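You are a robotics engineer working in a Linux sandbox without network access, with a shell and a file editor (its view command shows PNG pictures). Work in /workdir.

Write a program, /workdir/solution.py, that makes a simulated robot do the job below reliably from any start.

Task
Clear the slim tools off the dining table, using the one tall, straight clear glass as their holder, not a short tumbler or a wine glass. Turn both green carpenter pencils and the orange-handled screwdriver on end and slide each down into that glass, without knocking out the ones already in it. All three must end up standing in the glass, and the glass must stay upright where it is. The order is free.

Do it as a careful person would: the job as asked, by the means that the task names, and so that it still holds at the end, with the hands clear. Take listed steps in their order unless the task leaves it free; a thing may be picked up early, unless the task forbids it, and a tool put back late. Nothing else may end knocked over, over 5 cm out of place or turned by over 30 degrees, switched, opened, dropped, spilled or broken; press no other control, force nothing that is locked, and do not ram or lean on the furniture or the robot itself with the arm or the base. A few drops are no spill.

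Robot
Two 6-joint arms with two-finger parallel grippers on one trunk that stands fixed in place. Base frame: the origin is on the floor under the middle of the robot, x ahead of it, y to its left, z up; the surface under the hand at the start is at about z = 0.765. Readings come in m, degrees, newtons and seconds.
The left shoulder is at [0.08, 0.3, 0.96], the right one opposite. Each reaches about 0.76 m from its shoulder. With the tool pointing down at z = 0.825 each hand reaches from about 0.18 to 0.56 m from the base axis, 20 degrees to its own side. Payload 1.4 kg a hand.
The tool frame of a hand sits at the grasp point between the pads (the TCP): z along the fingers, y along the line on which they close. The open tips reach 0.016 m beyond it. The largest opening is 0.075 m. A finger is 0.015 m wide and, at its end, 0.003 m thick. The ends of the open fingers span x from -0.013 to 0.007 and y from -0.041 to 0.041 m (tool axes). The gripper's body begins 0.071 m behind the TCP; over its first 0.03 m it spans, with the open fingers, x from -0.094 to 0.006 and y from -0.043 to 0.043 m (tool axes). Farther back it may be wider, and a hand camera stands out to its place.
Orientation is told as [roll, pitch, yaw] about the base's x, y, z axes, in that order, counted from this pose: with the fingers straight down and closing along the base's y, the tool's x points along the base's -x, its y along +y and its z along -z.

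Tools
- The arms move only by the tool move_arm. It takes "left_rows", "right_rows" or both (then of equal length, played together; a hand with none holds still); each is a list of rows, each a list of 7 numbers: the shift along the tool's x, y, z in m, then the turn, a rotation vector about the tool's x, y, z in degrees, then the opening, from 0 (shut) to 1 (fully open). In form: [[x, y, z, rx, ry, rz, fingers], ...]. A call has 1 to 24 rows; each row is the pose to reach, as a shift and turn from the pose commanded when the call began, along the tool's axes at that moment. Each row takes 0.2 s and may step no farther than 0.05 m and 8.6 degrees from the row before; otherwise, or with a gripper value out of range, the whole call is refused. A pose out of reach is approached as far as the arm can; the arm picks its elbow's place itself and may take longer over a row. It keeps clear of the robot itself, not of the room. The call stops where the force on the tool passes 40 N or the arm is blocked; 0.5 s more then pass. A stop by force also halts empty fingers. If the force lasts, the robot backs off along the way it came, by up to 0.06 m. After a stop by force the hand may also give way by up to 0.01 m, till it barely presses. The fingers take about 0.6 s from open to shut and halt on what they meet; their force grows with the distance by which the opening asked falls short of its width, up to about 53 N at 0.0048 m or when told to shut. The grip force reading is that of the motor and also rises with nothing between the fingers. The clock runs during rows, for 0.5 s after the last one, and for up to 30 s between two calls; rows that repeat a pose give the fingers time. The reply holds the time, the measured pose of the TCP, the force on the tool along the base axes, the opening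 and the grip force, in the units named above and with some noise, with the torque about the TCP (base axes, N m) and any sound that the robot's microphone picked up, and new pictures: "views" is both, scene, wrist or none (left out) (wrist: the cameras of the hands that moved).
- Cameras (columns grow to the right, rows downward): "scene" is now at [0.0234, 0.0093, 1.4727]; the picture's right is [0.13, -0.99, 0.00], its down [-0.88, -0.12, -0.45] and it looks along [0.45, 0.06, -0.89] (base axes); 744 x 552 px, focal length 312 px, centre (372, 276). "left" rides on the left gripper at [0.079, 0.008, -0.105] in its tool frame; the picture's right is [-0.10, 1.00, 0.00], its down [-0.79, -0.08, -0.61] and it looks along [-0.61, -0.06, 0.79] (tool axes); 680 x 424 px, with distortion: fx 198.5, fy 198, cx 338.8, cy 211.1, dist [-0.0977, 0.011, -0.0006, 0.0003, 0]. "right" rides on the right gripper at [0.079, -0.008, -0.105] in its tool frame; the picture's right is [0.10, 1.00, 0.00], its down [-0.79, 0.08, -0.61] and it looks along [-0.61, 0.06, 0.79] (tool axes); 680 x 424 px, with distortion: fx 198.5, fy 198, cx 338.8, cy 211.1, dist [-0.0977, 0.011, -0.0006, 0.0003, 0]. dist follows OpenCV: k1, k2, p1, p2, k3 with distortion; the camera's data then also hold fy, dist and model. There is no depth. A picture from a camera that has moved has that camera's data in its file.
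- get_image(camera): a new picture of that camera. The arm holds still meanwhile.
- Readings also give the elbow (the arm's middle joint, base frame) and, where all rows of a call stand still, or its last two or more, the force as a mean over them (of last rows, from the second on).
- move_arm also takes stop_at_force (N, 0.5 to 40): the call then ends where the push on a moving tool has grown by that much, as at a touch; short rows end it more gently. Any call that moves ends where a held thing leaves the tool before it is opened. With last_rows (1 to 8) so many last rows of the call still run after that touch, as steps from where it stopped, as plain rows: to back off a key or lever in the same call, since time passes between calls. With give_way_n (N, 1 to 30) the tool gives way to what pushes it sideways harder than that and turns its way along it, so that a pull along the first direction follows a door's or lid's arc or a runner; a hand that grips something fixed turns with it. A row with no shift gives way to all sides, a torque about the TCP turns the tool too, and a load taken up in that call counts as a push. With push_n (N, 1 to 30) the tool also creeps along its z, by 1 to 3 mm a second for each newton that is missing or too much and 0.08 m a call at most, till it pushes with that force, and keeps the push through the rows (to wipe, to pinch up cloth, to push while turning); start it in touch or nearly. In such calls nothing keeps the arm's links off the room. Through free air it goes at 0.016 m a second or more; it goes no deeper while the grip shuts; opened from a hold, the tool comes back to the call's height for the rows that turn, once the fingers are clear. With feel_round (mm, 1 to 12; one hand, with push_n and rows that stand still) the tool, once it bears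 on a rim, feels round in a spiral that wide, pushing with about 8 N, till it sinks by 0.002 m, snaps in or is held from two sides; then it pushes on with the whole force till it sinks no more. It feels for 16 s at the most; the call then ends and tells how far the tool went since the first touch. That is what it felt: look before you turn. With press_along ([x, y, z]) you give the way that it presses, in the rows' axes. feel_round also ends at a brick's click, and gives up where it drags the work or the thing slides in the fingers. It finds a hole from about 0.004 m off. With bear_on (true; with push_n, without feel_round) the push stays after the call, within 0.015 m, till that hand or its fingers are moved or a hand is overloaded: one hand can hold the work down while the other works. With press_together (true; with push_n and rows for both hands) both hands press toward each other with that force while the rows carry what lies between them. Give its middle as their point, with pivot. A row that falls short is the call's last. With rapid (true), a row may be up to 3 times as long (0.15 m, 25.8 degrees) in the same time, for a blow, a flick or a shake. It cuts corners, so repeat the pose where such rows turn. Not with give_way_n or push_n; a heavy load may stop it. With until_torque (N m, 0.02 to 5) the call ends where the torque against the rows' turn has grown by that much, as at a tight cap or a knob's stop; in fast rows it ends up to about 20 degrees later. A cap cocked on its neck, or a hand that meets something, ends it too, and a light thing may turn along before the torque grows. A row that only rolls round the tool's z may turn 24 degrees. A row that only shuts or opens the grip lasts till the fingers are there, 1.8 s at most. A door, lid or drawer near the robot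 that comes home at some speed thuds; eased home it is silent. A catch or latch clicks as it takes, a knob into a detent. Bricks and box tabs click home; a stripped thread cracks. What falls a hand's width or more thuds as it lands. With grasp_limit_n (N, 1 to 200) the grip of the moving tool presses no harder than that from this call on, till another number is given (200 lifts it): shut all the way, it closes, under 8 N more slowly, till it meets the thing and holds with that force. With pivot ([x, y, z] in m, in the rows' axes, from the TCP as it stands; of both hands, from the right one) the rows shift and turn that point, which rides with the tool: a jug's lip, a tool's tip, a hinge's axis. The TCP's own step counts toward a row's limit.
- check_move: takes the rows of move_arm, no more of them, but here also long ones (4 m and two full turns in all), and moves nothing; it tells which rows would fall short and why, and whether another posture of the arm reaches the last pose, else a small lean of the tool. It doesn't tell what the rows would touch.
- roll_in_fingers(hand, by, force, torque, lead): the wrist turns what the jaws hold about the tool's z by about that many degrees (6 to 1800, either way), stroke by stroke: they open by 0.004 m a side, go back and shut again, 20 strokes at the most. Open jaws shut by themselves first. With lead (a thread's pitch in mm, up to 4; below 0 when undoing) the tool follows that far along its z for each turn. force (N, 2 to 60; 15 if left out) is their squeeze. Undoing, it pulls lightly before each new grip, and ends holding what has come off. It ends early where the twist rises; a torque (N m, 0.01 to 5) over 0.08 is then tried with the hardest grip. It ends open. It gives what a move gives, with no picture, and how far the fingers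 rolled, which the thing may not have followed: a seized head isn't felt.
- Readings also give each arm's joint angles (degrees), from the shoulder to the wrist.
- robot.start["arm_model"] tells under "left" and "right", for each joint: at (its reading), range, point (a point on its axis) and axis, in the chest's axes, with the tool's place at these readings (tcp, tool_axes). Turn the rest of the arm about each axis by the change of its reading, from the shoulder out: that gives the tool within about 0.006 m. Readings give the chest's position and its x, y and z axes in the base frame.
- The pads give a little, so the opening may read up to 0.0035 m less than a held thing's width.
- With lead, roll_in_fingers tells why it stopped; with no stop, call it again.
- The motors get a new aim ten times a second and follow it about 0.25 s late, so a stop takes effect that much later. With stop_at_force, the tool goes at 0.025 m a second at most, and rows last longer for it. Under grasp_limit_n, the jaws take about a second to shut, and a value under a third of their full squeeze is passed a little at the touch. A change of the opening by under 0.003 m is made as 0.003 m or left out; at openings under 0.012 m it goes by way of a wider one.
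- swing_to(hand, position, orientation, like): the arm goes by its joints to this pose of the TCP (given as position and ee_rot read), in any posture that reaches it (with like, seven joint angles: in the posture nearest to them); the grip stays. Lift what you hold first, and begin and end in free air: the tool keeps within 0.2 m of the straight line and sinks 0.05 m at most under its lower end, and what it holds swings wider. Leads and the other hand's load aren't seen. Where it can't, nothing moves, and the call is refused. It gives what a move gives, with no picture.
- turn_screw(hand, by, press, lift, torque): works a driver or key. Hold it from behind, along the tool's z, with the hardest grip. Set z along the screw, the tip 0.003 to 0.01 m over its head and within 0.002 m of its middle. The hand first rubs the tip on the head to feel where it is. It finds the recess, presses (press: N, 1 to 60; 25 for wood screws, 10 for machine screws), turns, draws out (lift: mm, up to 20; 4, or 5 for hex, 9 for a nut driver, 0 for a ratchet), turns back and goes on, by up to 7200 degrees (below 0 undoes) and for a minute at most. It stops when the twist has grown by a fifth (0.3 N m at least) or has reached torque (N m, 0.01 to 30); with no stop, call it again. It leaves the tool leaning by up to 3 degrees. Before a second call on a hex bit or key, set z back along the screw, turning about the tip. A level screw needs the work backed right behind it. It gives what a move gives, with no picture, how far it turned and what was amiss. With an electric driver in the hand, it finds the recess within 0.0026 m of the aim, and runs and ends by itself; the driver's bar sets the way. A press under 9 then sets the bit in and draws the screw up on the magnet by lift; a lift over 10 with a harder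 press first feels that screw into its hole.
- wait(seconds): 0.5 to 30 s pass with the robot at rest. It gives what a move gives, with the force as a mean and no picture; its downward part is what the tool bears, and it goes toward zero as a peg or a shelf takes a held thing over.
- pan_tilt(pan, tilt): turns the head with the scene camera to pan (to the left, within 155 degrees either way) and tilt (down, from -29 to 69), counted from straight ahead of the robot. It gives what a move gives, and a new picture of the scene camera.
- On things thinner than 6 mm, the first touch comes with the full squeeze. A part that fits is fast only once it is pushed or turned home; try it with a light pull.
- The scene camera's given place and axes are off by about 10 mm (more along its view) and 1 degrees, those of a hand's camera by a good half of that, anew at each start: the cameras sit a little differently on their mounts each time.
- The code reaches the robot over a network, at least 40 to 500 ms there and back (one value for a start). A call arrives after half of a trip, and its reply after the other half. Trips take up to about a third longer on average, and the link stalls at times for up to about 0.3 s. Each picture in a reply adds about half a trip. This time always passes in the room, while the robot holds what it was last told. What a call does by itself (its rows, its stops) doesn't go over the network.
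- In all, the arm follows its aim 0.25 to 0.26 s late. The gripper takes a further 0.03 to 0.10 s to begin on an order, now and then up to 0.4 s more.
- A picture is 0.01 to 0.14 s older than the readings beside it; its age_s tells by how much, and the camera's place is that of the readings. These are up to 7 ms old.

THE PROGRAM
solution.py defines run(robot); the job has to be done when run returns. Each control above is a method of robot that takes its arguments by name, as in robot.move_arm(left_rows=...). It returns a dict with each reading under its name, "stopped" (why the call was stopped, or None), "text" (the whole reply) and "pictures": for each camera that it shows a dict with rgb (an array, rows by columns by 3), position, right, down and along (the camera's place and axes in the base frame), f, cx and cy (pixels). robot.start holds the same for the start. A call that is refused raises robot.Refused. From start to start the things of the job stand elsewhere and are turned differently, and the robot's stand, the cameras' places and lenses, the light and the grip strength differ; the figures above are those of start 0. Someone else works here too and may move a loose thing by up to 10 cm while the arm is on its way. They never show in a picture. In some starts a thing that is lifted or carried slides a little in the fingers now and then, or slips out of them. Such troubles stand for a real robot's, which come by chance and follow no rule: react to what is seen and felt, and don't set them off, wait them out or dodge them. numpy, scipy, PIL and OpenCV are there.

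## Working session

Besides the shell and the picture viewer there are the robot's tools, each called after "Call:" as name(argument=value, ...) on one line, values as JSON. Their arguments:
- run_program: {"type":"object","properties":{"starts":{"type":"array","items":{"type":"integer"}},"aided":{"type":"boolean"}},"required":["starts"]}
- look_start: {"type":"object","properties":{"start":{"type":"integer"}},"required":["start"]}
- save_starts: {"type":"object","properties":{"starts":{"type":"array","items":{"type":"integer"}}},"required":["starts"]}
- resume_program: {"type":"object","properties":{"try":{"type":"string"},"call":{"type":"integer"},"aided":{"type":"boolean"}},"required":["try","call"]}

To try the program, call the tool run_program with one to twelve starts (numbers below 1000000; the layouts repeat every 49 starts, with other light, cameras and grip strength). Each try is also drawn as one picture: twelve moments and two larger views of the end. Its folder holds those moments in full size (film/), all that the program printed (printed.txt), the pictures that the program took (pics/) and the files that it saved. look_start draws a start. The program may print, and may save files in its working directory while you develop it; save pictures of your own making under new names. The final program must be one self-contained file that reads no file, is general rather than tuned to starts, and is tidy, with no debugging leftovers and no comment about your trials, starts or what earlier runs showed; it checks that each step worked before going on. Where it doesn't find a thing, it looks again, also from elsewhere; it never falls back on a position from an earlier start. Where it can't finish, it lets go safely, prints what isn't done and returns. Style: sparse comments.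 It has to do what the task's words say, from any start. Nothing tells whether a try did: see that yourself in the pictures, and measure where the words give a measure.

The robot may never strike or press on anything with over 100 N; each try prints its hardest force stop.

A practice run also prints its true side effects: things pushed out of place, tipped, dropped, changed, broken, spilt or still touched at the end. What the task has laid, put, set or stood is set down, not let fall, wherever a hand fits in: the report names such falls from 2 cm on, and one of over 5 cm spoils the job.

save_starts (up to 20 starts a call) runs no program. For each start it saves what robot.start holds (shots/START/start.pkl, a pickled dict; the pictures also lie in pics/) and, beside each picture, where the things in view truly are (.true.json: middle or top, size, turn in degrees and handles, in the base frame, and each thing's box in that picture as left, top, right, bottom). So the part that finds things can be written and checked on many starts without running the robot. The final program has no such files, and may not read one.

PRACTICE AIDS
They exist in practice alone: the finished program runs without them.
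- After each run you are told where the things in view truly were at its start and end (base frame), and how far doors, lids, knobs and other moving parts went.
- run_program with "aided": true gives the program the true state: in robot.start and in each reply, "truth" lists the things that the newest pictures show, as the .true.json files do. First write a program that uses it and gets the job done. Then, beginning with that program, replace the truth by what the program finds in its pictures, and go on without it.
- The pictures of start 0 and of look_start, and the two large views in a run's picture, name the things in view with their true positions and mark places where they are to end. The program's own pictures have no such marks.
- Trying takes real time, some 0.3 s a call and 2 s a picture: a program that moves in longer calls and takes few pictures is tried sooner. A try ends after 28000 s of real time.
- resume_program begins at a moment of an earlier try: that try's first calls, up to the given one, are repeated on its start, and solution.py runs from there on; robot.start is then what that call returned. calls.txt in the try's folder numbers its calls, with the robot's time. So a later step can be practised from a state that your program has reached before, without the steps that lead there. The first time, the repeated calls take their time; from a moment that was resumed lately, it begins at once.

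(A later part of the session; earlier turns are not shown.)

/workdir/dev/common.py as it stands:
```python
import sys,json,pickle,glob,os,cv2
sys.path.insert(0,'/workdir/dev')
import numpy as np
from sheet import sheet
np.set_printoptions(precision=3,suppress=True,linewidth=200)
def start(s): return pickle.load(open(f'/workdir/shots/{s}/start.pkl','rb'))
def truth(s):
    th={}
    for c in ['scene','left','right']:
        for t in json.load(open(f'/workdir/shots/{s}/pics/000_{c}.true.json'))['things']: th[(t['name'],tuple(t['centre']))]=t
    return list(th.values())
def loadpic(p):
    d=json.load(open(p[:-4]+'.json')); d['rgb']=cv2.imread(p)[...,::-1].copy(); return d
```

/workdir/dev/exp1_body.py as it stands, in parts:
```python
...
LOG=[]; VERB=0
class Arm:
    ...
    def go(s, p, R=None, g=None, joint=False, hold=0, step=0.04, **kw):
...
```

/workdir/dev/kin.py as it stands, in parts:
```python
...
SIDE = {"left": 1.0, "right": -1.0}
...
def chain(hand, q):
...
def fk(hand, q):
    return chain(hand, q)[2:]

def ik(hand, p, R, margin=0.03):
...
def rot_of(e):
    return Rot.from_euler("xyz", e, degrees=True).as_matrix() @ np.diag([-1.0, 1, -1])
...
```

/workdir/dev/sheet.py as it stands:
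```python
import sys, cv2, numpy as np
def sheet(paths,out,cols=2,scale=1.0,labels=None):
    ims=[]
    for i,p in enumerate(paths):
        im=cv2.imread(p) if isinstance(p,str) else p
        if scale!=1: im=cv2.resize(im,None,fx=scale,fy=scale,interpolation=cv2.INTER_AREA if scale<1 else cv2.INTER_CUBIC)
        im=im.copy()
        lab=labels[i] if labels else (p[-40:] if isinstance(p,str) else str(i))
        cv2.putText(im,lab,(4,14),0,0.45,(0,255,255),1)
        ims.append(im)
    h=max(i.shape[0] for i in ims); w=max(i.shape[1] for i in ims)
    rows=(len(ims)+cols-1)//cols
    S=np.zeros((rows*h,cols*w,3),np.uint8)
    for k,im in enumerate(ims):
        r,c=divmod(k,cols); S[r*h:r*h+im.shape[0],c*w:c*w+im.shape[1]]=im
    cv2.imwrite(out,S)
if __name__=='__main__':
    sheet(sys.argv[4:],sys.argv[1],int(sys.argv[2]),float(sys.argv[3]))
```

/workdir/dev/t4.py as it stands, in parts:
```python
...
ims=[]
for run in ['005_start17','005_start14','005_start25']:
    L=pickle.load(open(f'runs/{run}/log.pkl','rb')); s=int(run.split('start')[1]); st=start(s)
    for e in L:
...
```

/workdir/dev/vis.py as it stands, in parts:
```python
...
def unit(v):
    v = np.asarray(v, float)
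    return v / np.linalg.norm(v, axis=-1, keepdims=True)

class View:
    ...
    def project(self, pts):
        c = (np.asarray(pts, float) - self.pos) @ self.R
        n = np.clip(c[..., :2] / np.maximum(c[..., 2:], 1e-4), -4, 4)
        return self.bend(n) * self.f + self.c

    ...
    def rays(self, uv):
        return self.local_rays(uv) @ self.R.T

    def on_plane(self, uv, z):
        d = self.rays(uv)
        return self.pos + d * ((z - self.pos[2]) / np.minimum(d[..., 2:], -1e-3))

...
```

View /workdir/dev/a.png

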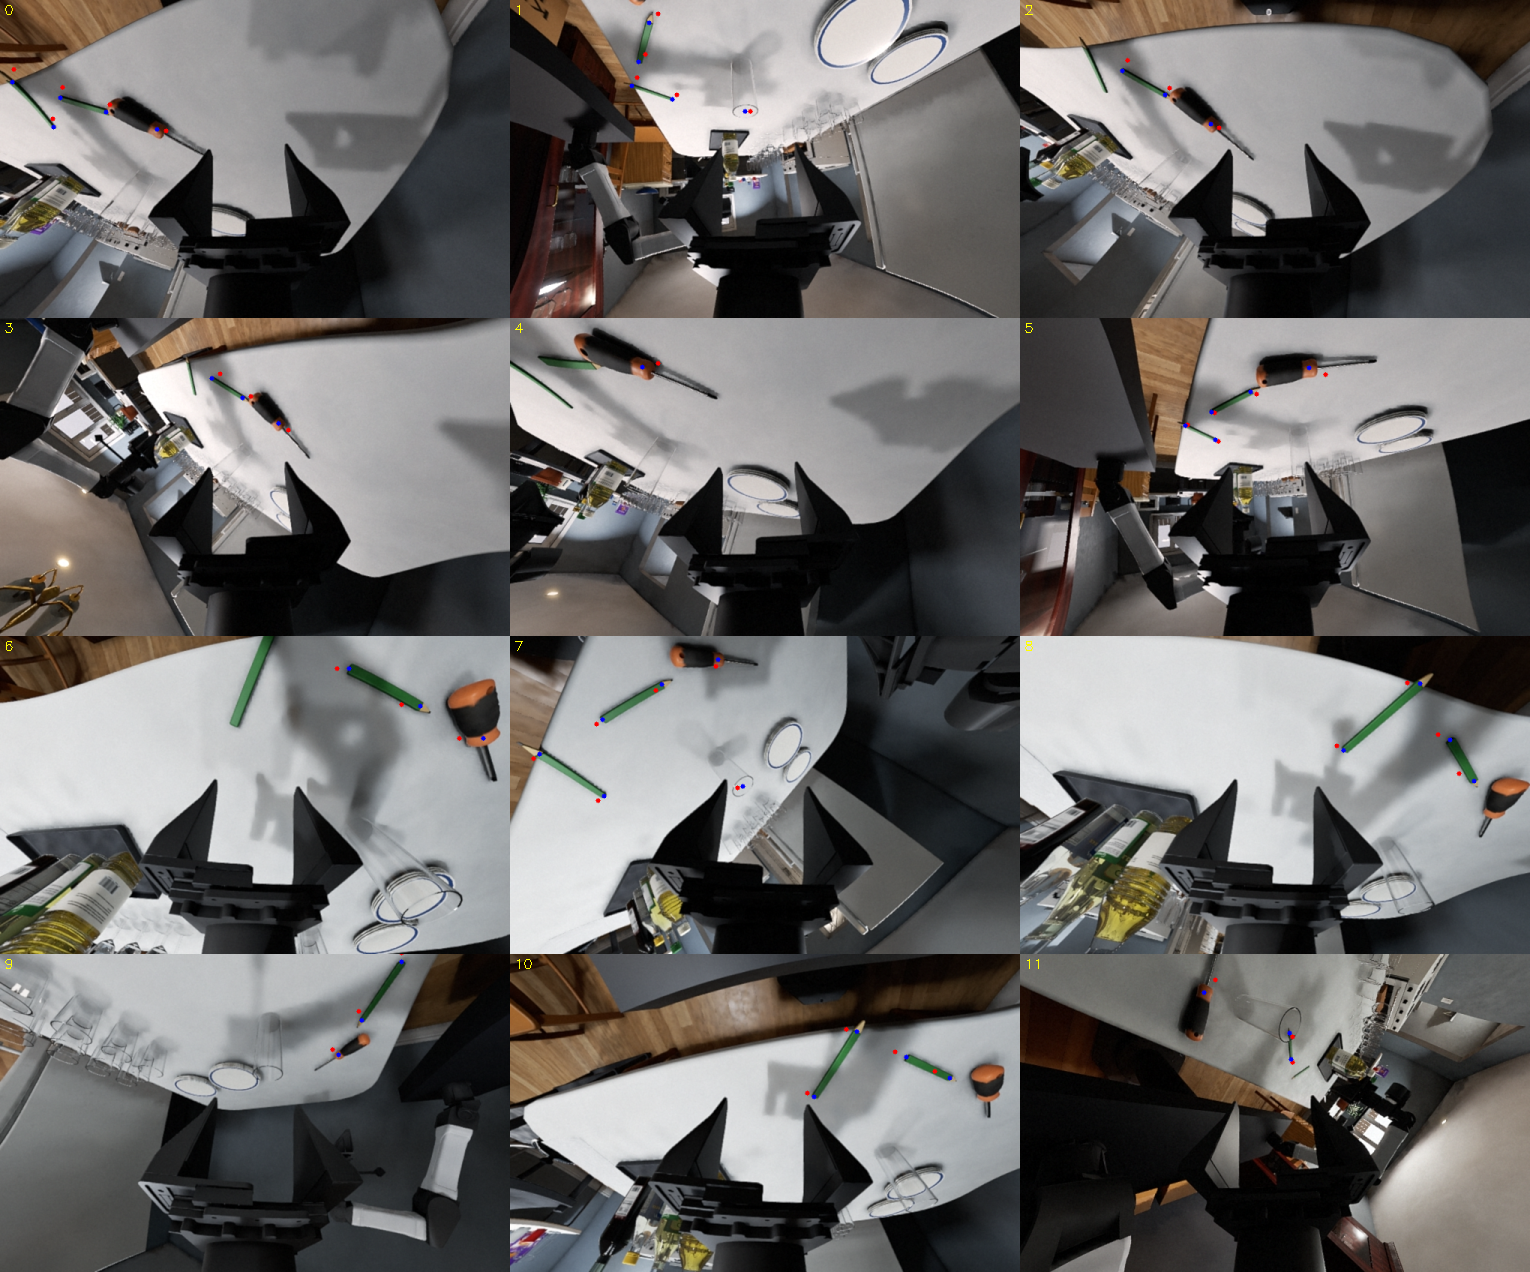

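```bash
cd /workdir; cat > dev/t5.py <<'E'
from common import *
from vis import *
from kin import *
np.set_printoptions(precision=1)
D=pickle.load(open('dev/obs.pkl','rb'))
TIPS=np.array([[0.005,-0.039,0.017],[0.005,0.039,0.017]])
def grav(h,q):
    pts,ax,p,R=chain(h,q)
    com=[(pts[1]+pts[2])/2,(pts[2]+pts[3])/2,(pts[3]+pts[4])/2,pts[4]+0.03*R[:,2],p-0.09*R[:,2]-0.03*R[:,0]]
    m=[1.4,1.0,0.45,0.35,0.7]
    return np.array([sum(m[k]*np.cross(com[k]-pts[j],[0,0,-9.81])@ax[j] for k in range(max(j-1,0),5)) for j in range(6)])
def resid(x,h,obs,mode,prior=True):
    out=[]
    for o in obs:
        v=o['v']; mp,mR=o['mp'],o['mR']
        dq=np.radians(x[6:12]*('o' in mode)+x[12:18]*o['g']*('c' in mode)+x[18:24]*np.tanh(o['g']/0.05)*('b' in mode))
        p,R=fk(h,o['q']+dq)
        if 't' in mode:
            p=p+R@x[24:27]/1000; R=R@Rot.from_rotvec(x[27:30],degrees=True).as_matrix()
        v.pos=p+R@(mp+x[:3]/1000); v.R=R@Rot.from_rotvec(x[3:6],degrees=True).as_matrix()@mR
        for k,P,uv,d in o['obs']:
            P=P+d*{'pa':x[30],'pb':x[31],'dn':x[32],'g':0}[k]/1000
            out+=list(v.project(P)-uv)
        if o['tips'] is not None: out+=list(0.3*(v.project(p+TIPS@R.T)-o['tips']).ravel())
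    if prior: out+=list(x/np.r_[[6]*3,[0.5]*3,[3]*6,[1]*6,[1]*6,[10]*3,[4]*3,3,3,20])
    return np.array(out)
for (run,h),obs in D.items():
    for o in obs: o['mp']=o['R'].T@(o['v'].pos-o['p']);o['mR']=o['R'].T@o['v'].R;o['g']=grav(h,o['q'])
    for mode in ['','t','o','oc','ocb','tc','toc']:
        s=least_squares(resid,np.zeros(33),args=(h,obs,mode),loss='soft_l1')
        r=np.concatenate([resid(s.x,h,[dict(o,tips=None)],mode,False) for o in obs]); x=s.x
        print(run[9:],h[0],mode.ljust(3),f'med {np.median(abs(r)):.2f} p90 {np.percentile(abs(r),90):.2f}','mount',x[:6],*([ 'off',x[6:12]] if 'o' in mode else []),*(['c',x[13:18]] if 'c' in mode else []),*(['b',x[19:24]] if 'b' in mode else []),*(['t',x[24:30]] if 't' in mode else []),x[30:] if mode=='oc' else '')
E
python3 dev/t5.py
```

```text
17 l     med 1.80 p90 6.32 mount [11.9  9.  -2.3 -1.  -2.3  1.9] 
17 l t   med 1.76 p90 6.21 mount [ 6.2  7.4 -2.2  0.   0.  -0.2] t [-2.8  0.7 -6.9 -1.4 -1.8  2.6] 
17 l o   med 0.71 p90 1.87 mount [10.2  9.3 -7.2  0.5 -0.2 -0.2] off [-1.4  0.4 -0.3 -2.4  1.1  1.7] 
17 l oc  med 0.61 p90 1.27 mount [ 6.4  7.2 -4.  -0.1  0.2 -0.1] off [-0.8 -3.5  2.1 -3.1  0.2  1.7] c [ 0.2 -0.   0.7  1.6  0.3] [  2.6   0.7 -13.5]
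17 l ocb med 0.53 p90 1.24 mount [ 6.5  7.  -4.5 -0.2  0.3 -0.1] off [-0.9 -2.7  1.1 -2.8  0.2  1.5] c [0.2 0.1 0.3 1.4 0. ] b [-0.2  0.1  0.1  0.   0.6] 
17 l tc  med 0.89 p90 2.73 mount [ 6.2  7.4 -2.1  0.   0.  -0.2] c [ 0.1 -0.4  0.5  3.1  9.9] t [ 5.8 -6.1  2.8 -0.6 -1.1  2.3] 
17 l toc med 0.57 p90 1.19 mount [ 6.2  7.4 -2.2  0.   0.  -0.2] off [-0.8 -2.9  2.3 -3.1  0.2  0.6] c [ 0.2 -0.1  0.5  1.6  0.3] t [-1.  -0.6 -4.3 -0.5  0.3  1.2] 
17 r     med 2.68 p90 8.19 mount [-2.6  4.7  2.   2.3  1.8  1.1] 
17 r t   med 2.73 p90 8.13 mount [ 0.4 -1.9  6.4  0.1  0.1  0. ] t [-3.7  1.6 -2.8  2.5  2.3  0.9] 
17 r o   med 0.85 p90 2.16 mount [ 2.2 -0.2  2.5  0.8 -0.1 -0.4] off [-0.1  1.1 -1.   1.2 -1.9  1.3] 
17 r oc  med 0.66 p90 1.67 mount [ 1.8 -0.2  5.5  0.8 -0.2 -0.4] off [ 0.2  2.  -1.7  1.9 -2.   1.1] c [-0.1 -0.   0.3  1.5 -0.5] [ 1.4  3.7 -7.8]
17 r ocb med 0.68 p90 1.58 mount [ 1.6 -0.2  5.6  0.8 -0.1 -0.4] off [ 0.2  2.1 -1.4  2.  -1.9  1.1] c [-0.1 -0.1  0.4  1.  -0.1] b [ 0.2 -0.1  0.   0.1 -0.3] 
17 r tc  med 1.72 p90 4.84 mount [ 0.4 -1.9  6.6  0.1  0.1 -0. ] c [ 0.1  0.2  0.3  5.1 -0.5] t [-7.2  2.   3.2  1.4  0.5  0.3] 
17 r toc med 0.59 p90 1.71 mount [ 0.5 -2.   6.5  0.1  0.  -0. ] off [ 0.1  2.3 -2.4  2.2 -1.9  0.4] c [-0.1  0.   0.3  1.6 -0.5] t [ 2.4  3.  -0.3  0.8 -0.4  0.4] 
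14 l     med 1.49 p90 3.18 mount [ 4.5 10.2 -7.7  0.9 -0.5  3.3] 
14 l t   med 1.22 p90 3.42 mount [ 2.7  1.9 -3.6  0.1 -0.  -0.2] t [-0.3  4.8 -9.8  0.7 -0.3  3.6] 
14 l o   med 0.50 p90 1.58 mount [ 3.5  0.7 -5.6 -0.2  0.1  0.1] off [ 1.1  0.1 -0.7  1.  -1.8  3.9] 
14 l oc  med 0.44 p90 1.33 mount [ 4.   0.8 -5.9 -0.1  0.   0.1] off [ 1.  -0.  -2.8  1.  -1.7  4. ] c [-0.   0.4 -0.2 -0.6 -0.2] [  0.4  -0.9 -13.1]
14 l ocb med 0.42 p90 1.09 mount [ 3.9  0.9 -5.5 -0.1 -0.   0.1] off [ 1.   0.  -3.5  1.7 -1.6  4. ] c [-0.   0.5 -0.4 -0.7 -0. ] b [ 0.  -0.3 -0.4  0.1 -0.3] 
14 l tc  med 1.05 p90 2.54 mount [ 2.7  1.9 -3.6  0.1 -0.  -0.2] c [-0.1 -0.2  1.1 -4.  -0.4] t [ 5.5  4.9 -5.7  0.4 -0.   3.8] 
14 l toc med 0.36 p90 1.09 mount [ 2.6  1.7 -3.4  0.1  0.  -0.2] off [ 1.2  0.6 -2.8  0.9 -1.8  1.4] c [-0.1  0.3 -0.2 -1.  -0. ] t [ 2.2 -1.5 -3.4 -0.3 -0.1  3.2] 
14 r     med 2.21 p90 6.27 mount [ 3.9  8.5  9.8 -2.4 -2.6  3. ] 
14 r t   med 2.01 p90 6.27 mount [ 0.   8.9  7.9 -0.   0.  -0.1] t [-6.3  1.9 -3.  -2.1 -1.4  3.7] 
14 r o   med 0.66 p90 1.43 mount [ 7.6  8.5  1.2 -0.5 -1.  -0.3] off [-0.7 -0.   0.4 -2.3  0.9  2.3] 
14 r oc  med 0.45 p90 1.61 mount [ 4.   8.2  4.6 -0.4 -0.5 -0.1] off [-0.3 -3.4  1.5 -2.7  0.7  2.2] c [ 0.2  0.   0.6  1.4 -0.1] [ 0.8  0.6 -9.2]
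14 r ocb med 0.34 p90 1.46 mount [ 3.5  8.2  5.2 -0.4 -0.5 -0.1] off [-0.3 -2.9  0.6 -2.2  0.7  2.2] c [ 0.2  0.1  0.8  0.8 -0.1] b [-0.2  0.1 -0.1  0.3 -0.1] 
14 r tc  med 0.96 p90 2.59 mount [ 0.2  8.9  7.8 -0.   0.  -0.1] c [ 0.1 -0.6  1.8  3.   0.4] t [14.9  1.4 -0.3 -1.  -2.2  2.8] 
14 r toc med 0.37 p90 1.21 mount [ 0.2  8.9  7.7 -0.   0.  -0.1] off [-0.6 -2.1  2.3 -2.9  0.9  0.6] c [ 0.2 -0.3  0.8  0.3  0.2] t [ 9.4 -0.1 -7.2 -0.6 -1.3  1.1] 
25 l     med 0.93 p90 2.90 mount [-9.1 10.7  9.5  1.5 -0.1  2.1] 
25 l t   med 0.89 p90 2.32 mount [-5.5  5.9  8.3 -0.1 -0.  -0. ] t [-6.2 -3.  -0.3  1.3  0.5  2.1] 
25 l o   med 0.51 p90 1.15 mount [-5.9  4.7  6.4 -0.6  0.5  0. ] off [ 0.3  0.2 -0.6 -0.  -1.9  2.3] 
25 l oc  med 0.32 p90 0.88 mount [-7.4  5.2  7.8 -0.4  0.8 -0.1] off [ 0.2 -1.3 -0.8 -0.5 -1.7  2.3] c [ 0.1  0.1  0.4 -0.3  0.1] [  4.   -0.7 -13. ]
25 l ocb med 0.30 p90 0.84 mount [-7.1  5.4  7.9 -0.3  0.6 -0.1] off [ 0.2 -0.9 -1.  -0.3 -1.6  2.2] c [ 0.1  0.1  0.5 -0.7  0. ] b [-0.1 -0.1 -0.1  0.1  0.3] 
25 l tc  med 0.63 p90 1.91 mount [-5.5  5.9  8.3 -0.1 -0.  -0. ] c [ 0.  -0.2  0.7 -0.8  0.5] t [-1.6 -2.2  0.9  1.2  0.7  2.1] 
25 l toc med 0.30 p90 0.86 mount [-5.5  5.9  8.2 -0.1  0.  -0. ] off [ 0.4 -1.7 -0.3 -0.8 -1.9  0.9] c [ 0.1  0.1  0.3 -0.   0.1] t [-2.5  0.5  0.3 -0.3  1.   1.5] 
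25 r     med 3.17 p90 9.25 mount [  4.4  16.6 -10.1   2.3   0.6   5.1] 
25 r t   med 3.19 p90 9.25 mount [-3.3  3.4  0.9  0.1 -0.  -0.2] t [ 12.5   1.7 -12.8   2.1  -0.2   5.3] 
25 r o   med 0.77 p90 2.13 mount [-1.4  2.  -0.3 -0.4 -0.7 -0.7] off [-1.7  1.8 -2.4  4.1  1.6  4.4] 
25 r oc  med 0.44 p90 1.42 mount [-3.6  3.3  3.6 -0.1 -0.6 -0.3] off [-1.6  1.6 -3.4  3.6  1.9  3.8] c [-0.1  0.3  1.1 -0.4  0.1] [ -1.8  -0.5 -20.2]
25 r ocb med 0.47 p90 1.26 mount [-3.2  3.3  2.7 -0.  -0.6 -0.3] off [-1.6  1.7 -3.4  3.5  1.9  3.8] c [-0.1  0.3  0.9 -0.1  0. ] b [ 0.2 -0.3  0.  -0.2  0.2] 
25 r tc  med 1.69 p90 4.61 mount [-3.6  3.3  1.1  0.   0.  -0.2] c [-0.1  0.7 -0.8 -0.5 -0.2] t [-15.9   0.4 -10.4  -0.7   2.3   4.6] 
25 r toc med 0.44 p90 1.38 mount [-3.5  3.3  1.3  0.1 -0.  -0.2] off [-1.7  1.2 -3.4  3.5  1.9  1.4] c [-0.1  0.3  1.2 -0.1  0. ] t [-2.5  3.   2.1 -0.2 -0.4  2.2] 
```

```bash
cd /workdir; cat > dev/exp4.py <<'E'
def run(robot):
    A={h:Arm(robot,h) for h in SIDE}
    for a in A.values(): a.go(a.p+[0,0,0.11])
    a=A["left"]; a.go(*fk("left",np.radians([0,-50,40,70,0,0])),joint=True,views="wrist")
    a=A["right"]; a.go(*fk("right",np.radians([0,-50,40,70,0,0])),joint=True,views="wrist")
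    def keep(rep):
        LOG.append(dict(rep=rep))
    for pan,tilt in [(0,69),(-55,69),(55,69),(-100,60),(100,60),(60,30),(0,55)]: keep(robot.pan_tilt(pan=pan,tilt=tilt))
    cam=np.array([0.02,0,1.47]); c=np.array([0.25,-0.02,1.17]); v=unit(c-cam)
    for axis,sg,gs in [(1,1,[1]),(1,-1,[1]),(0,1,[1,0.3]),(0,-1,[1,0.3])]:
        best=None
        for t in np.radians(np.arange(0,360,5)):
            z=Rot.from_rotvec(v*t).apply(unit(np.cross(v,[0,0,1.])))
            R=np.c_[np.cross(v*sg,z),v*sg,z] if axis==1 else np.c_[v*sg,np.cross(z,v*sg),z]
            p=c+0.05*z+0.02*R[:,0]
            q=ik("right",p,R,0.05)
            if q is not None and chain("right",q)[0][3][0]>0.12 and (best is None or abs(q[3:]).max()<best[0]): best=abs(q[3:]).max(),p,R
        if best is None: continue
        for g in gs: keep(a.go(best[1],best[2],g=g,joint=True,hold=3,views="both"))
    pickle.dump(LOG,open("log.pkl","wb"))
E
cat dev/kin.py dev/vis.py dev/exp1_body.py dev/exp4.py > solution.py; python3 dev/sheet.py dev/a.png 3 0.6 runs/004_start12/pics/00[0-9]_left.png; ls runs/004_start12/pics/*left.png
```

```text
runs/004_start12/pics/000_left.png
runs/004_start12/pics/003_left.png
runs/004_start12/pics/004_left.png
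runs/004_start12/pics/007_left.png
runs/004_start12/pics/009_left.png
```

Call:
run_program(starts=[37], aided=true)

```text
start 37: the program ran to its end; ended at 40 s after 17 calls; force stops 0; side effects: none; picture: runs/006_start37/film.png
truly, at the start (base frame, m): carpenter pencil middle [0.333, -0.36, 0.768], turned -49.0 degrees; tall glass middle [0.406, -0.136, 0.84], turned -48.0 degrees; carpenter pencil middle [0.485, -0.378, 0.768], turned 8.0 degrees; cross screwdriver middle [0.409, 0.15, 0.78], turned 143.0 degrees; vegetable oil bottle middle [0.6, -0.536, 0.905], turned 101.0 degrees; lid middle [0.6, -0.536, 1.036], turned 101.0 degrees; elderflower bottle middle [0.6, -0.624, 0.918], turned 109.0 degrees; lid middle [0.6, -0.624, 1.06], turned 109.0 degrees; blue-rimmed plate middle [0.785, 0.15, 0.786], turned 89.0 degrees; blue-rimmed plate middle [0.784, 0.15, 0.78], turned 91.0 degrees; blue-rimmed plate middle [0.784, 0.151, 0.773], turned 91.0 degrees; bottle tray middle [0.6, -0.67, 0.775], turned 90.0 degrees
truly, at the end (base frame, m): carpenter pencil middle [0.333, -0.36, 0.768], turned -49.0 degrees; tall glass middle [0.406, -0.136, 0.84], turned -48.0 degrees; carpenter pencil middle [0.485, -0.378, 0.768], turned 8.0 degrees; cross screwdriver middle [0.409, 0.15, 0.78], turned 143.0 degrees
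```

```bash
cd /workdir; ls runs/006_start37/pics/*scene.png; cat > dev/t6.py <<'E'
from common import *
from vis import *
from kin import *
L=[e['rep'] for e in pickle.load(open('runs/006_start37/log.pkl','rb')) if 'cp' not in e]
ims=[]
for r in L[:7]:
    pic=r['pictures']['scene']; v=View(pic); im=pic['rgb'][...,::-1].copy()
    print(r['head pan, tilt'],pic['position'],r['time'])
    ims.append(im)
sheet([ims[i] for i in (0,1,2,3,5,6)],'dev/a.png',3,0.7)
ims=[]
for r in L[7:]:
    pic=r['pictures']['scene']; v=View(pic); p=np.array(r['right_position']);R=rot_of(r['right_ee_rot'])
    c=v.project(p+R@[-0.01,0,-0.08]).astype(int)
    im=cv2.copyMakeBorder(pic['rgb'][...,::-1],200,200,200,200,0)[c[1]+50:c[1]+350,c[0]+50:c[0]+350]
    im=(255*(im/255.)**0.55).astype(np.uint8)
    ims.append(im)
sheet(ims,'dev/b.png',3,1.7)
E
python3 dev/t6.py
```

```text
runs/006_start37/pics/000_scene.png
runs/006_start37/pics/006_scene.png
runs/006_start37/pics/007_scene.png
runs/006_start37/pics/008_scene.png
runs/006_start37/pics/009_scene.png
runs/006_start37/pics/010_scene.png
runs/006_start37/pics/011_scene.png
runs/006_start37/pics/012_scene.png
runs/006_start37/pics/013_scene.png
runs/006_start37/pics/014_scene.png
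runs/006_start37/pics/015_scene.png
runs/006_start37/pics/017_scene.png
runs/006_start37/pics/018_scene.png
[-0.1, 68.7] [ 0.015 -0.     1.466] 7.8
[-54.9, 68.7] [-0.011 -0.05   1.466] 9.5
[55.1, 68.7] [-0.011  0.05   1.466] 12.0
[-100.0, 60.1] [-0.059 -0.073  1.476] 14.9
[100.0, 60.0] [-0.059  0.073  1.476] 18.4
[60.0, 30.1] [0.006 0.09  1.524] 20.0
[0.1, 54.8] [0.035 0.    1.484] 21.8
```

View /workdir/dev/a.png

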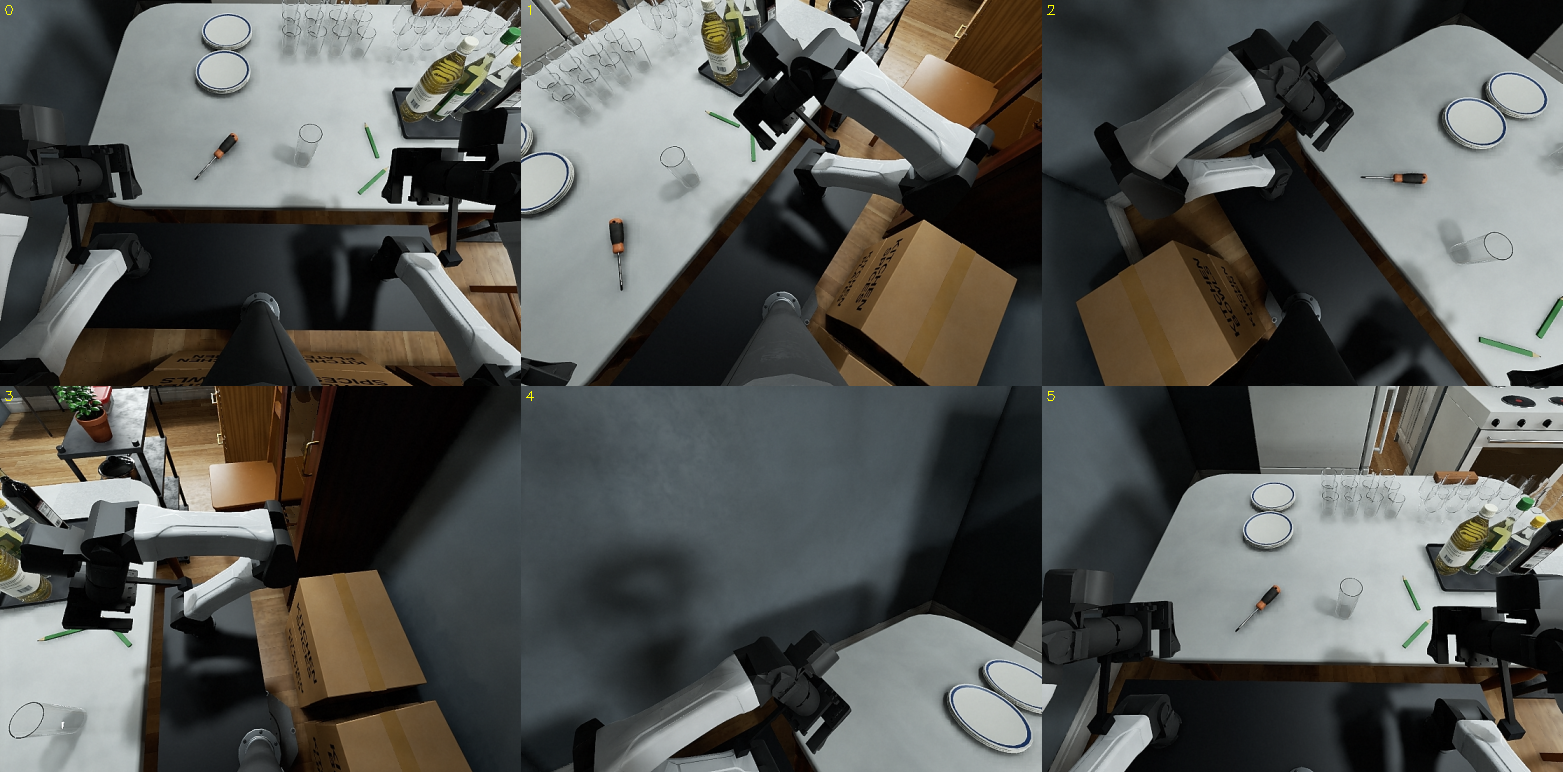

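View /workdir/dev/b.png

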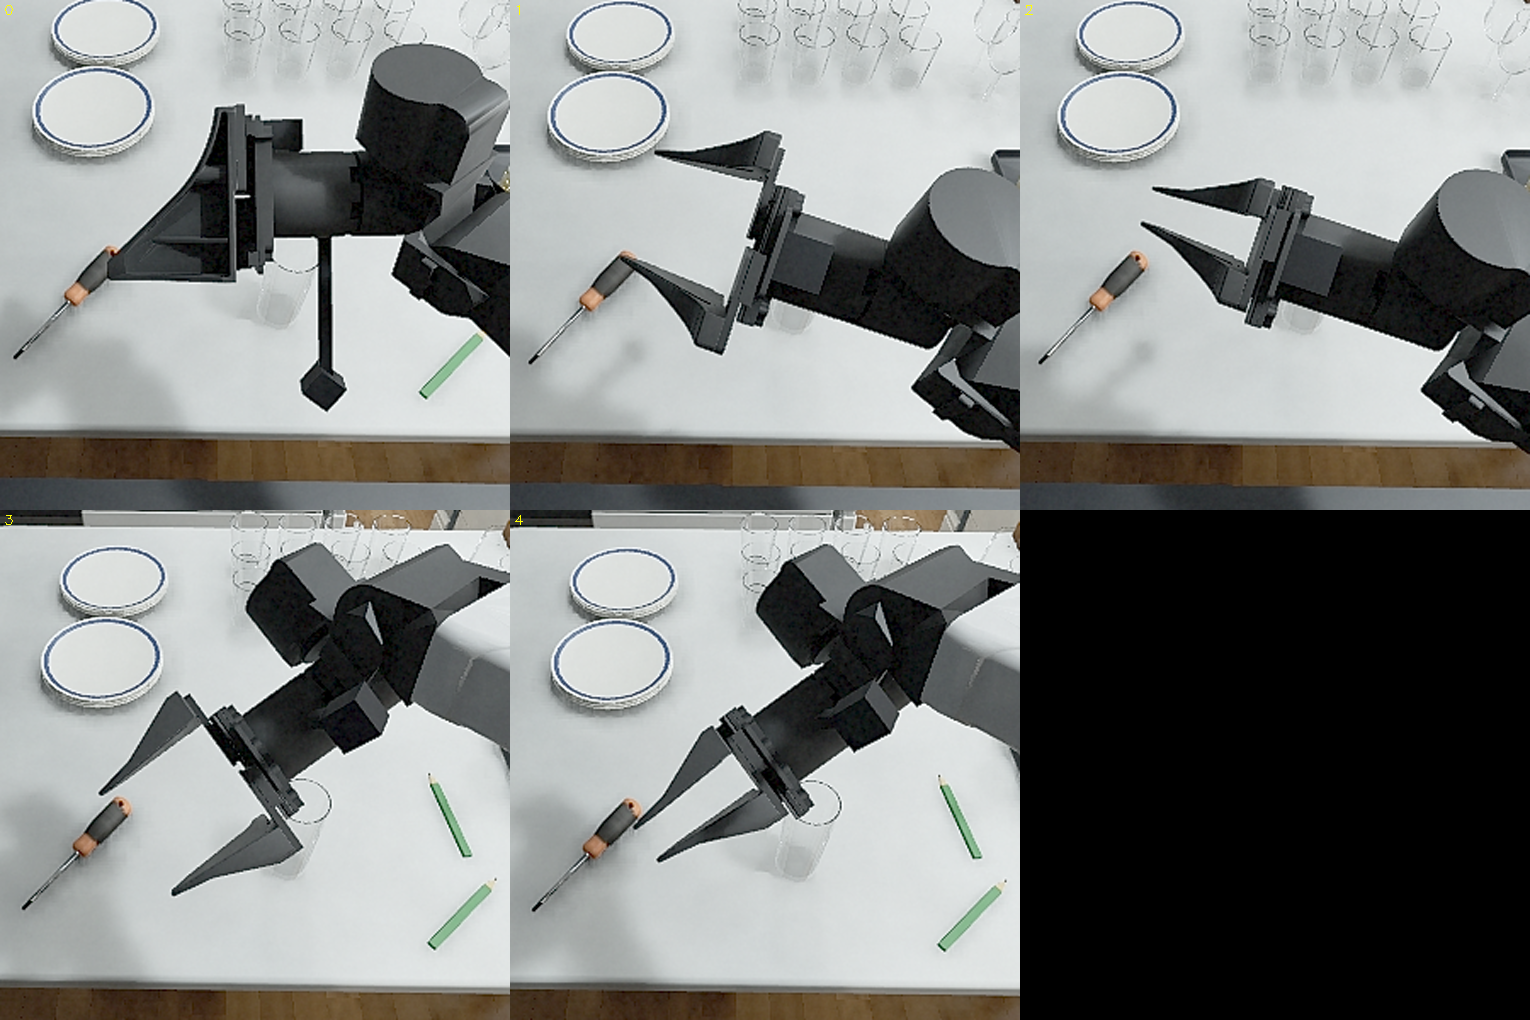

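```bash
cd /workdir; cat > dev/t7.py <<'E'
from common import *
from vis import *
from kin import *
np.set_printoptions(precision=0)
L=[e['rep'] for e in pickle.load(open('runs/006_start37/log.pkl','rb')) if 'cp' not in e]
def bp(i,pts,axis,val):
    r=L[7+i]; v=View(r['pictures']['scene']); p=np.array(r['right_position']);R=rot_of(r['right_ee_rot'])
    c=v.project(p+R@[-0.01,0,-0.08]).astype(int)
    uv=(np.array(pts,float)-[510*(i%3),510*(i//3)])/1.7+c-150
    o=R.T@(v.pos-p); d=v.rays(uv)@R
    val=val*np.sign(o[axis]) if axis==1 else val
    print(i,o*1000,(1000*(o+d*((val-o[axis])/d[:,axis:axis+1]))).tolist().__repr__() if 0 else [tuple(x) for x in np.round(1000*(o+d*((val-o[axis])/d[:,axis:axis+1]))).astype(int).tolist()])
bp(0,[(108,278),(108,265),(165,208)],1,0.04)
bp(0,[(237,282),(215,108),(243,104),(195,170)],1,0.06)
bp(0,[(250,115),(273,268)],1,0.045)
bp(0,[(273,153),(360,237),(302,120),(325,237),(300,383),(322,362),(346,385),(326,411),(357,140),(425,45),(490,85)],1,0.0)
bp(1,[(655,152),(620,257)],0,0.0)
bp(1,[(768,131),(781,134),(697,343),(722,354),(787,186),(757,327),(803,212),(775,305),(935,348)],0,-0.05)
bp(3,[(100,794),(173,894),(178,692),(302,847),(228,706),(292,816)],0,0.005)
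bp(3,[(322,722),(367,682),(388,715),(352,753)],0,0.08)
bp(4,[(635,828),(658,860),(710,728),(783,818),(738,707),(805,820)],0,0.005)
r=L[0]; v=View(r['pictures']['scene'])
for z in (0.83,0.85,0.87,0.89): print(z,1000*v.on_plane(np.array([[95,224],[428,226],[440,330],[260,303],[388,268],[137,262]])/0.7,z)[:,:2].ravel())
v=View(start(38)['pictures']['scene'])
for z in (0.83,0.85,0.87,0.89): print(z,1000*v.on_plane(np.array([[1377-744,541-0],[1115-744,533]]),z)[:,:2].ravel())
v=View(start(1)['pictures']['scene'])
for z in (0.83,0.85,0.87,0.89): print(z,1000*v.on_plane(np.array([[573,393],[378,490],[482,372]]),z)[:,:2].ravel())
v=View(start(28)['pictures']['scene'])
for z in (0.83,0.85,0.87,0.89): print(z,1000*v.on_plane(np.array([[926-744,866-552],[1118-744,1045-552],[1033-744,872-552]]),z)[:,:2].ravel())
E
python3 dev/t7.py
```

```text
0 [-40. 384. -55.] [(-1, 40, 10), (-9, 40, 10), (-42, 40, -24)]
0 [-40. 384. -55.] [(0, 60, -65), (-96, 60, -55), (-97, 60, -70), (-62, 60, -43)]
0 [-40. 384. -55.] [(-94, 45, -74), (-6, 45, -86)]
0 [-40. 384. -55.] [(-76, 0, -91), (-21, 0, -146), (-97, 0, -110), (-21, 0, -124), (74, 0, -107), (60, 0, -122), (75, 0, -137), (92, 0, -124), (-83, 0, -145), (-142, 0, -187), (-115, 0, -227)]
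1 [-402.  -14.  -45.] [(0, -42, 14), (0, 34, 14)]
1 [-402.  -14.  -45.] [(-50, -72, -53), (-50, -72, -61), (-50, 62, -54), (-50, 63, -71), (-50, -44, -74), (-50, 41, -85), (-50, -33, -88), (-50, 25, -91), (-50, 18, -188)]
3 [360.  23. -67.] [(5, 43, 7), (5, -33, 7), (5, 64, -68), (5, -56, -73), (5, 39, -87), (5, -37, -79)]
3 [360.  23. -67.] [(80, 3, -114), (80, 6, -141), (80, -12, -140), (80, -17, -117)]
4 [360.  19. -65.] [(5, 17, 7), (5, -7, 7), (5, 39, -66), (5, -31, -69), (5, 39, -87), (5, -40, -79)]
0.83 [ 176.  444.  169. -450.  -76. -415.  -19.    1.   61. -322.   77.  313.]
0.85 [ 170.  430.  164. -435.  -73. -402.  -18.    1.   60. -311.   75.  303.]
0.87 [ 165.  416.  159. -421.  -70. -389.  -17.    1.   58. -301.   73.  294.]
0.89 [ 160.  402.  154. -407.  -68. -376.  -16.    1.   57. -291.   71.  284.]
0.83 [ -66. -439.  -26.    0.]
0.85 [ -63. -426.  -24.    0.]
0.87 [ -60. -413.  -22.   -0.]
0.89 [ -57. -400.  -21.   -0.]
0.83 [ -79. -458.  -35.  -18.   44. -316.]
0.85 [ -75. -445.  -33.  -18.   43. -308.]
0.87 [ -72. -432.  -32.  -19.   42. -299.]
0.89 [ -69. -419.  -30.  -19.   42. -290.]
0.83 [-62. 462. -20.  21.  65. 316.]
0.85 [-60. 449. -20.  22.  63. 308.]
0.87 [-58. 436. -19.  23.  61. 300.]
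0.89 [-56. 423. -18.  24.  59. 291.]
```

```bash
cd /workdir; cat > dev/t8.py <<'E'
from common import *
from kin import *
np.set_printoptions(precision=2)
src=open('dev/t5.py').read(); exec(src[src.index('def grav'):src.index('def resid')])
for run in ['005_start17','005_start14','005_start25','004_start7','004_start19']:
  L=pickle.load(open(f'runs/{run}/log.pkl','rb'))
  for h in SIDE:
    E=[e for e in L if e['hand']==h]
    if len(E)<10: continue
    qc=np.array([ik(h,e['cp'],e['cR'],-1) for e in E]); qm=np.array([ik(h,np.array(e['rep'][h+'_position']),rot_of(e['rep'][h+'_ee_rot']),-1) for e in E])
    g=np.array([grav(h,q) for q in qm])[1:]; err=np.degrees(qm-qc)[1:]; sg=np.sign(np.diff(qc,axis=0)); big=abs(np.diff(qc,axis=0))>0.04
    o=[]
    for j in range(6):
        A=np.c_[sg[:,j],g[:,j],np.ones(len(g))][big[:,j]]; b=err[big[:,j],j]
        x=np.linalg.lstsq(A,b,rcond=1e-3)[0]; o.append(f"{x[0]:.2f} {x[1]:.2f} {x[2]:.2f} ({np.std(b-A@x):.2f})")
    print(run[4:],h[0],' | '.join(o))
print(g.mean(0),g.std(0))
E
python3 dev/t8.py; python3 dev/sheet.py dev/a.png 3 0.6 runs/004_start12/pics/00[034]_left.png
```

```text
start17 l -0.17 0.00 -0.06 (0.15) | -0.50 0.03 -0.17 (0.20) | -0.37 -0.12 0.28 (0.36) | -0.40 -0.31 0.35 (0.37) | -0.33 0.45 0.06 (0.12) | -0.41 -2.43 -0.07 (0.17)
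start17 r -0.14 0.00 0.02 (0.17) | -0.58 0.05 -0.39 (0.23) | -0.21 -0.12 0.76 (0.46) | -0.20 0.31 -0.18 (0.23) | -0.20 0.55 0.04 (0.14) | -0.38 -4.08 -0.03 (0.12)
start14 l -0.26 0.00 0.07 (0.11) | -0.59 0.04 -0.33 (0.23) | -0.51 0.06 -0.20 (0.24) | -0.19 0.34 -0.23 (0.26) | -0.36 0.05 -0.08 (0.22) | -0.33 1.40 0.09 (0.16)
start14 r -0.20 0.00 -0.00 (0.13) | -0.43 -0.02 0.14 (0.19) | -0.35 -0.06 0.33 (0.24) | -0.28 0.05 -0.02 (0.23) | -0.33 0.59 0.02 (0.14) | -0.32 -0.31 0.13 (0.11)
start25 l -0.14 0.00 -0.16 (0.30) | -0.59 -0.01 -0.04 (0.37) | -0.58 0.05 -0.29 (0.71) | -0.24 0.07 0.07 (0.37) | -0.31 0.84 -0.06 (0.20) | -0.25 0.59 -0.09 (0.24)
start25 r -0.25 0.00 -0.10 (0.24) | -0.43 0.06 -0.39 (0.24) | -0.47 0.37 -1.83 (0.25) | -0.13 0.16 -0.03 (0.38) | -0.41 0.45 0.06 (0.10) | -0.35 -1.10 -0.09 (0.26)
start7 l -0.20 0.00 -0.00 (0.17) | -0.59 0.03 -0.07 (0.26) | -0.53 0.14 -0.44 (0.39) | -0.36 0.75 0.03 (0.39) | -0.32 2.00 0.02 (0.22) | -0.32 -0.51 0.01 (0.20)
start19 l -0.24 0.00 -0.05 (0.17) | -0.48 0.03 0.15 (0.26) | -0.39 -0.05 0.26 (0.41) | -0.36 0.77 0.18 (0.37) | -0.28 1.75 -0.00 (0.21) | -0.35 0.40 -0.05 (0.21)
[ 0.    5.85  5.63  0.8  -0.02 -0.01] [0.   3.03 0.44 0.47 0.22 0.03]
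```

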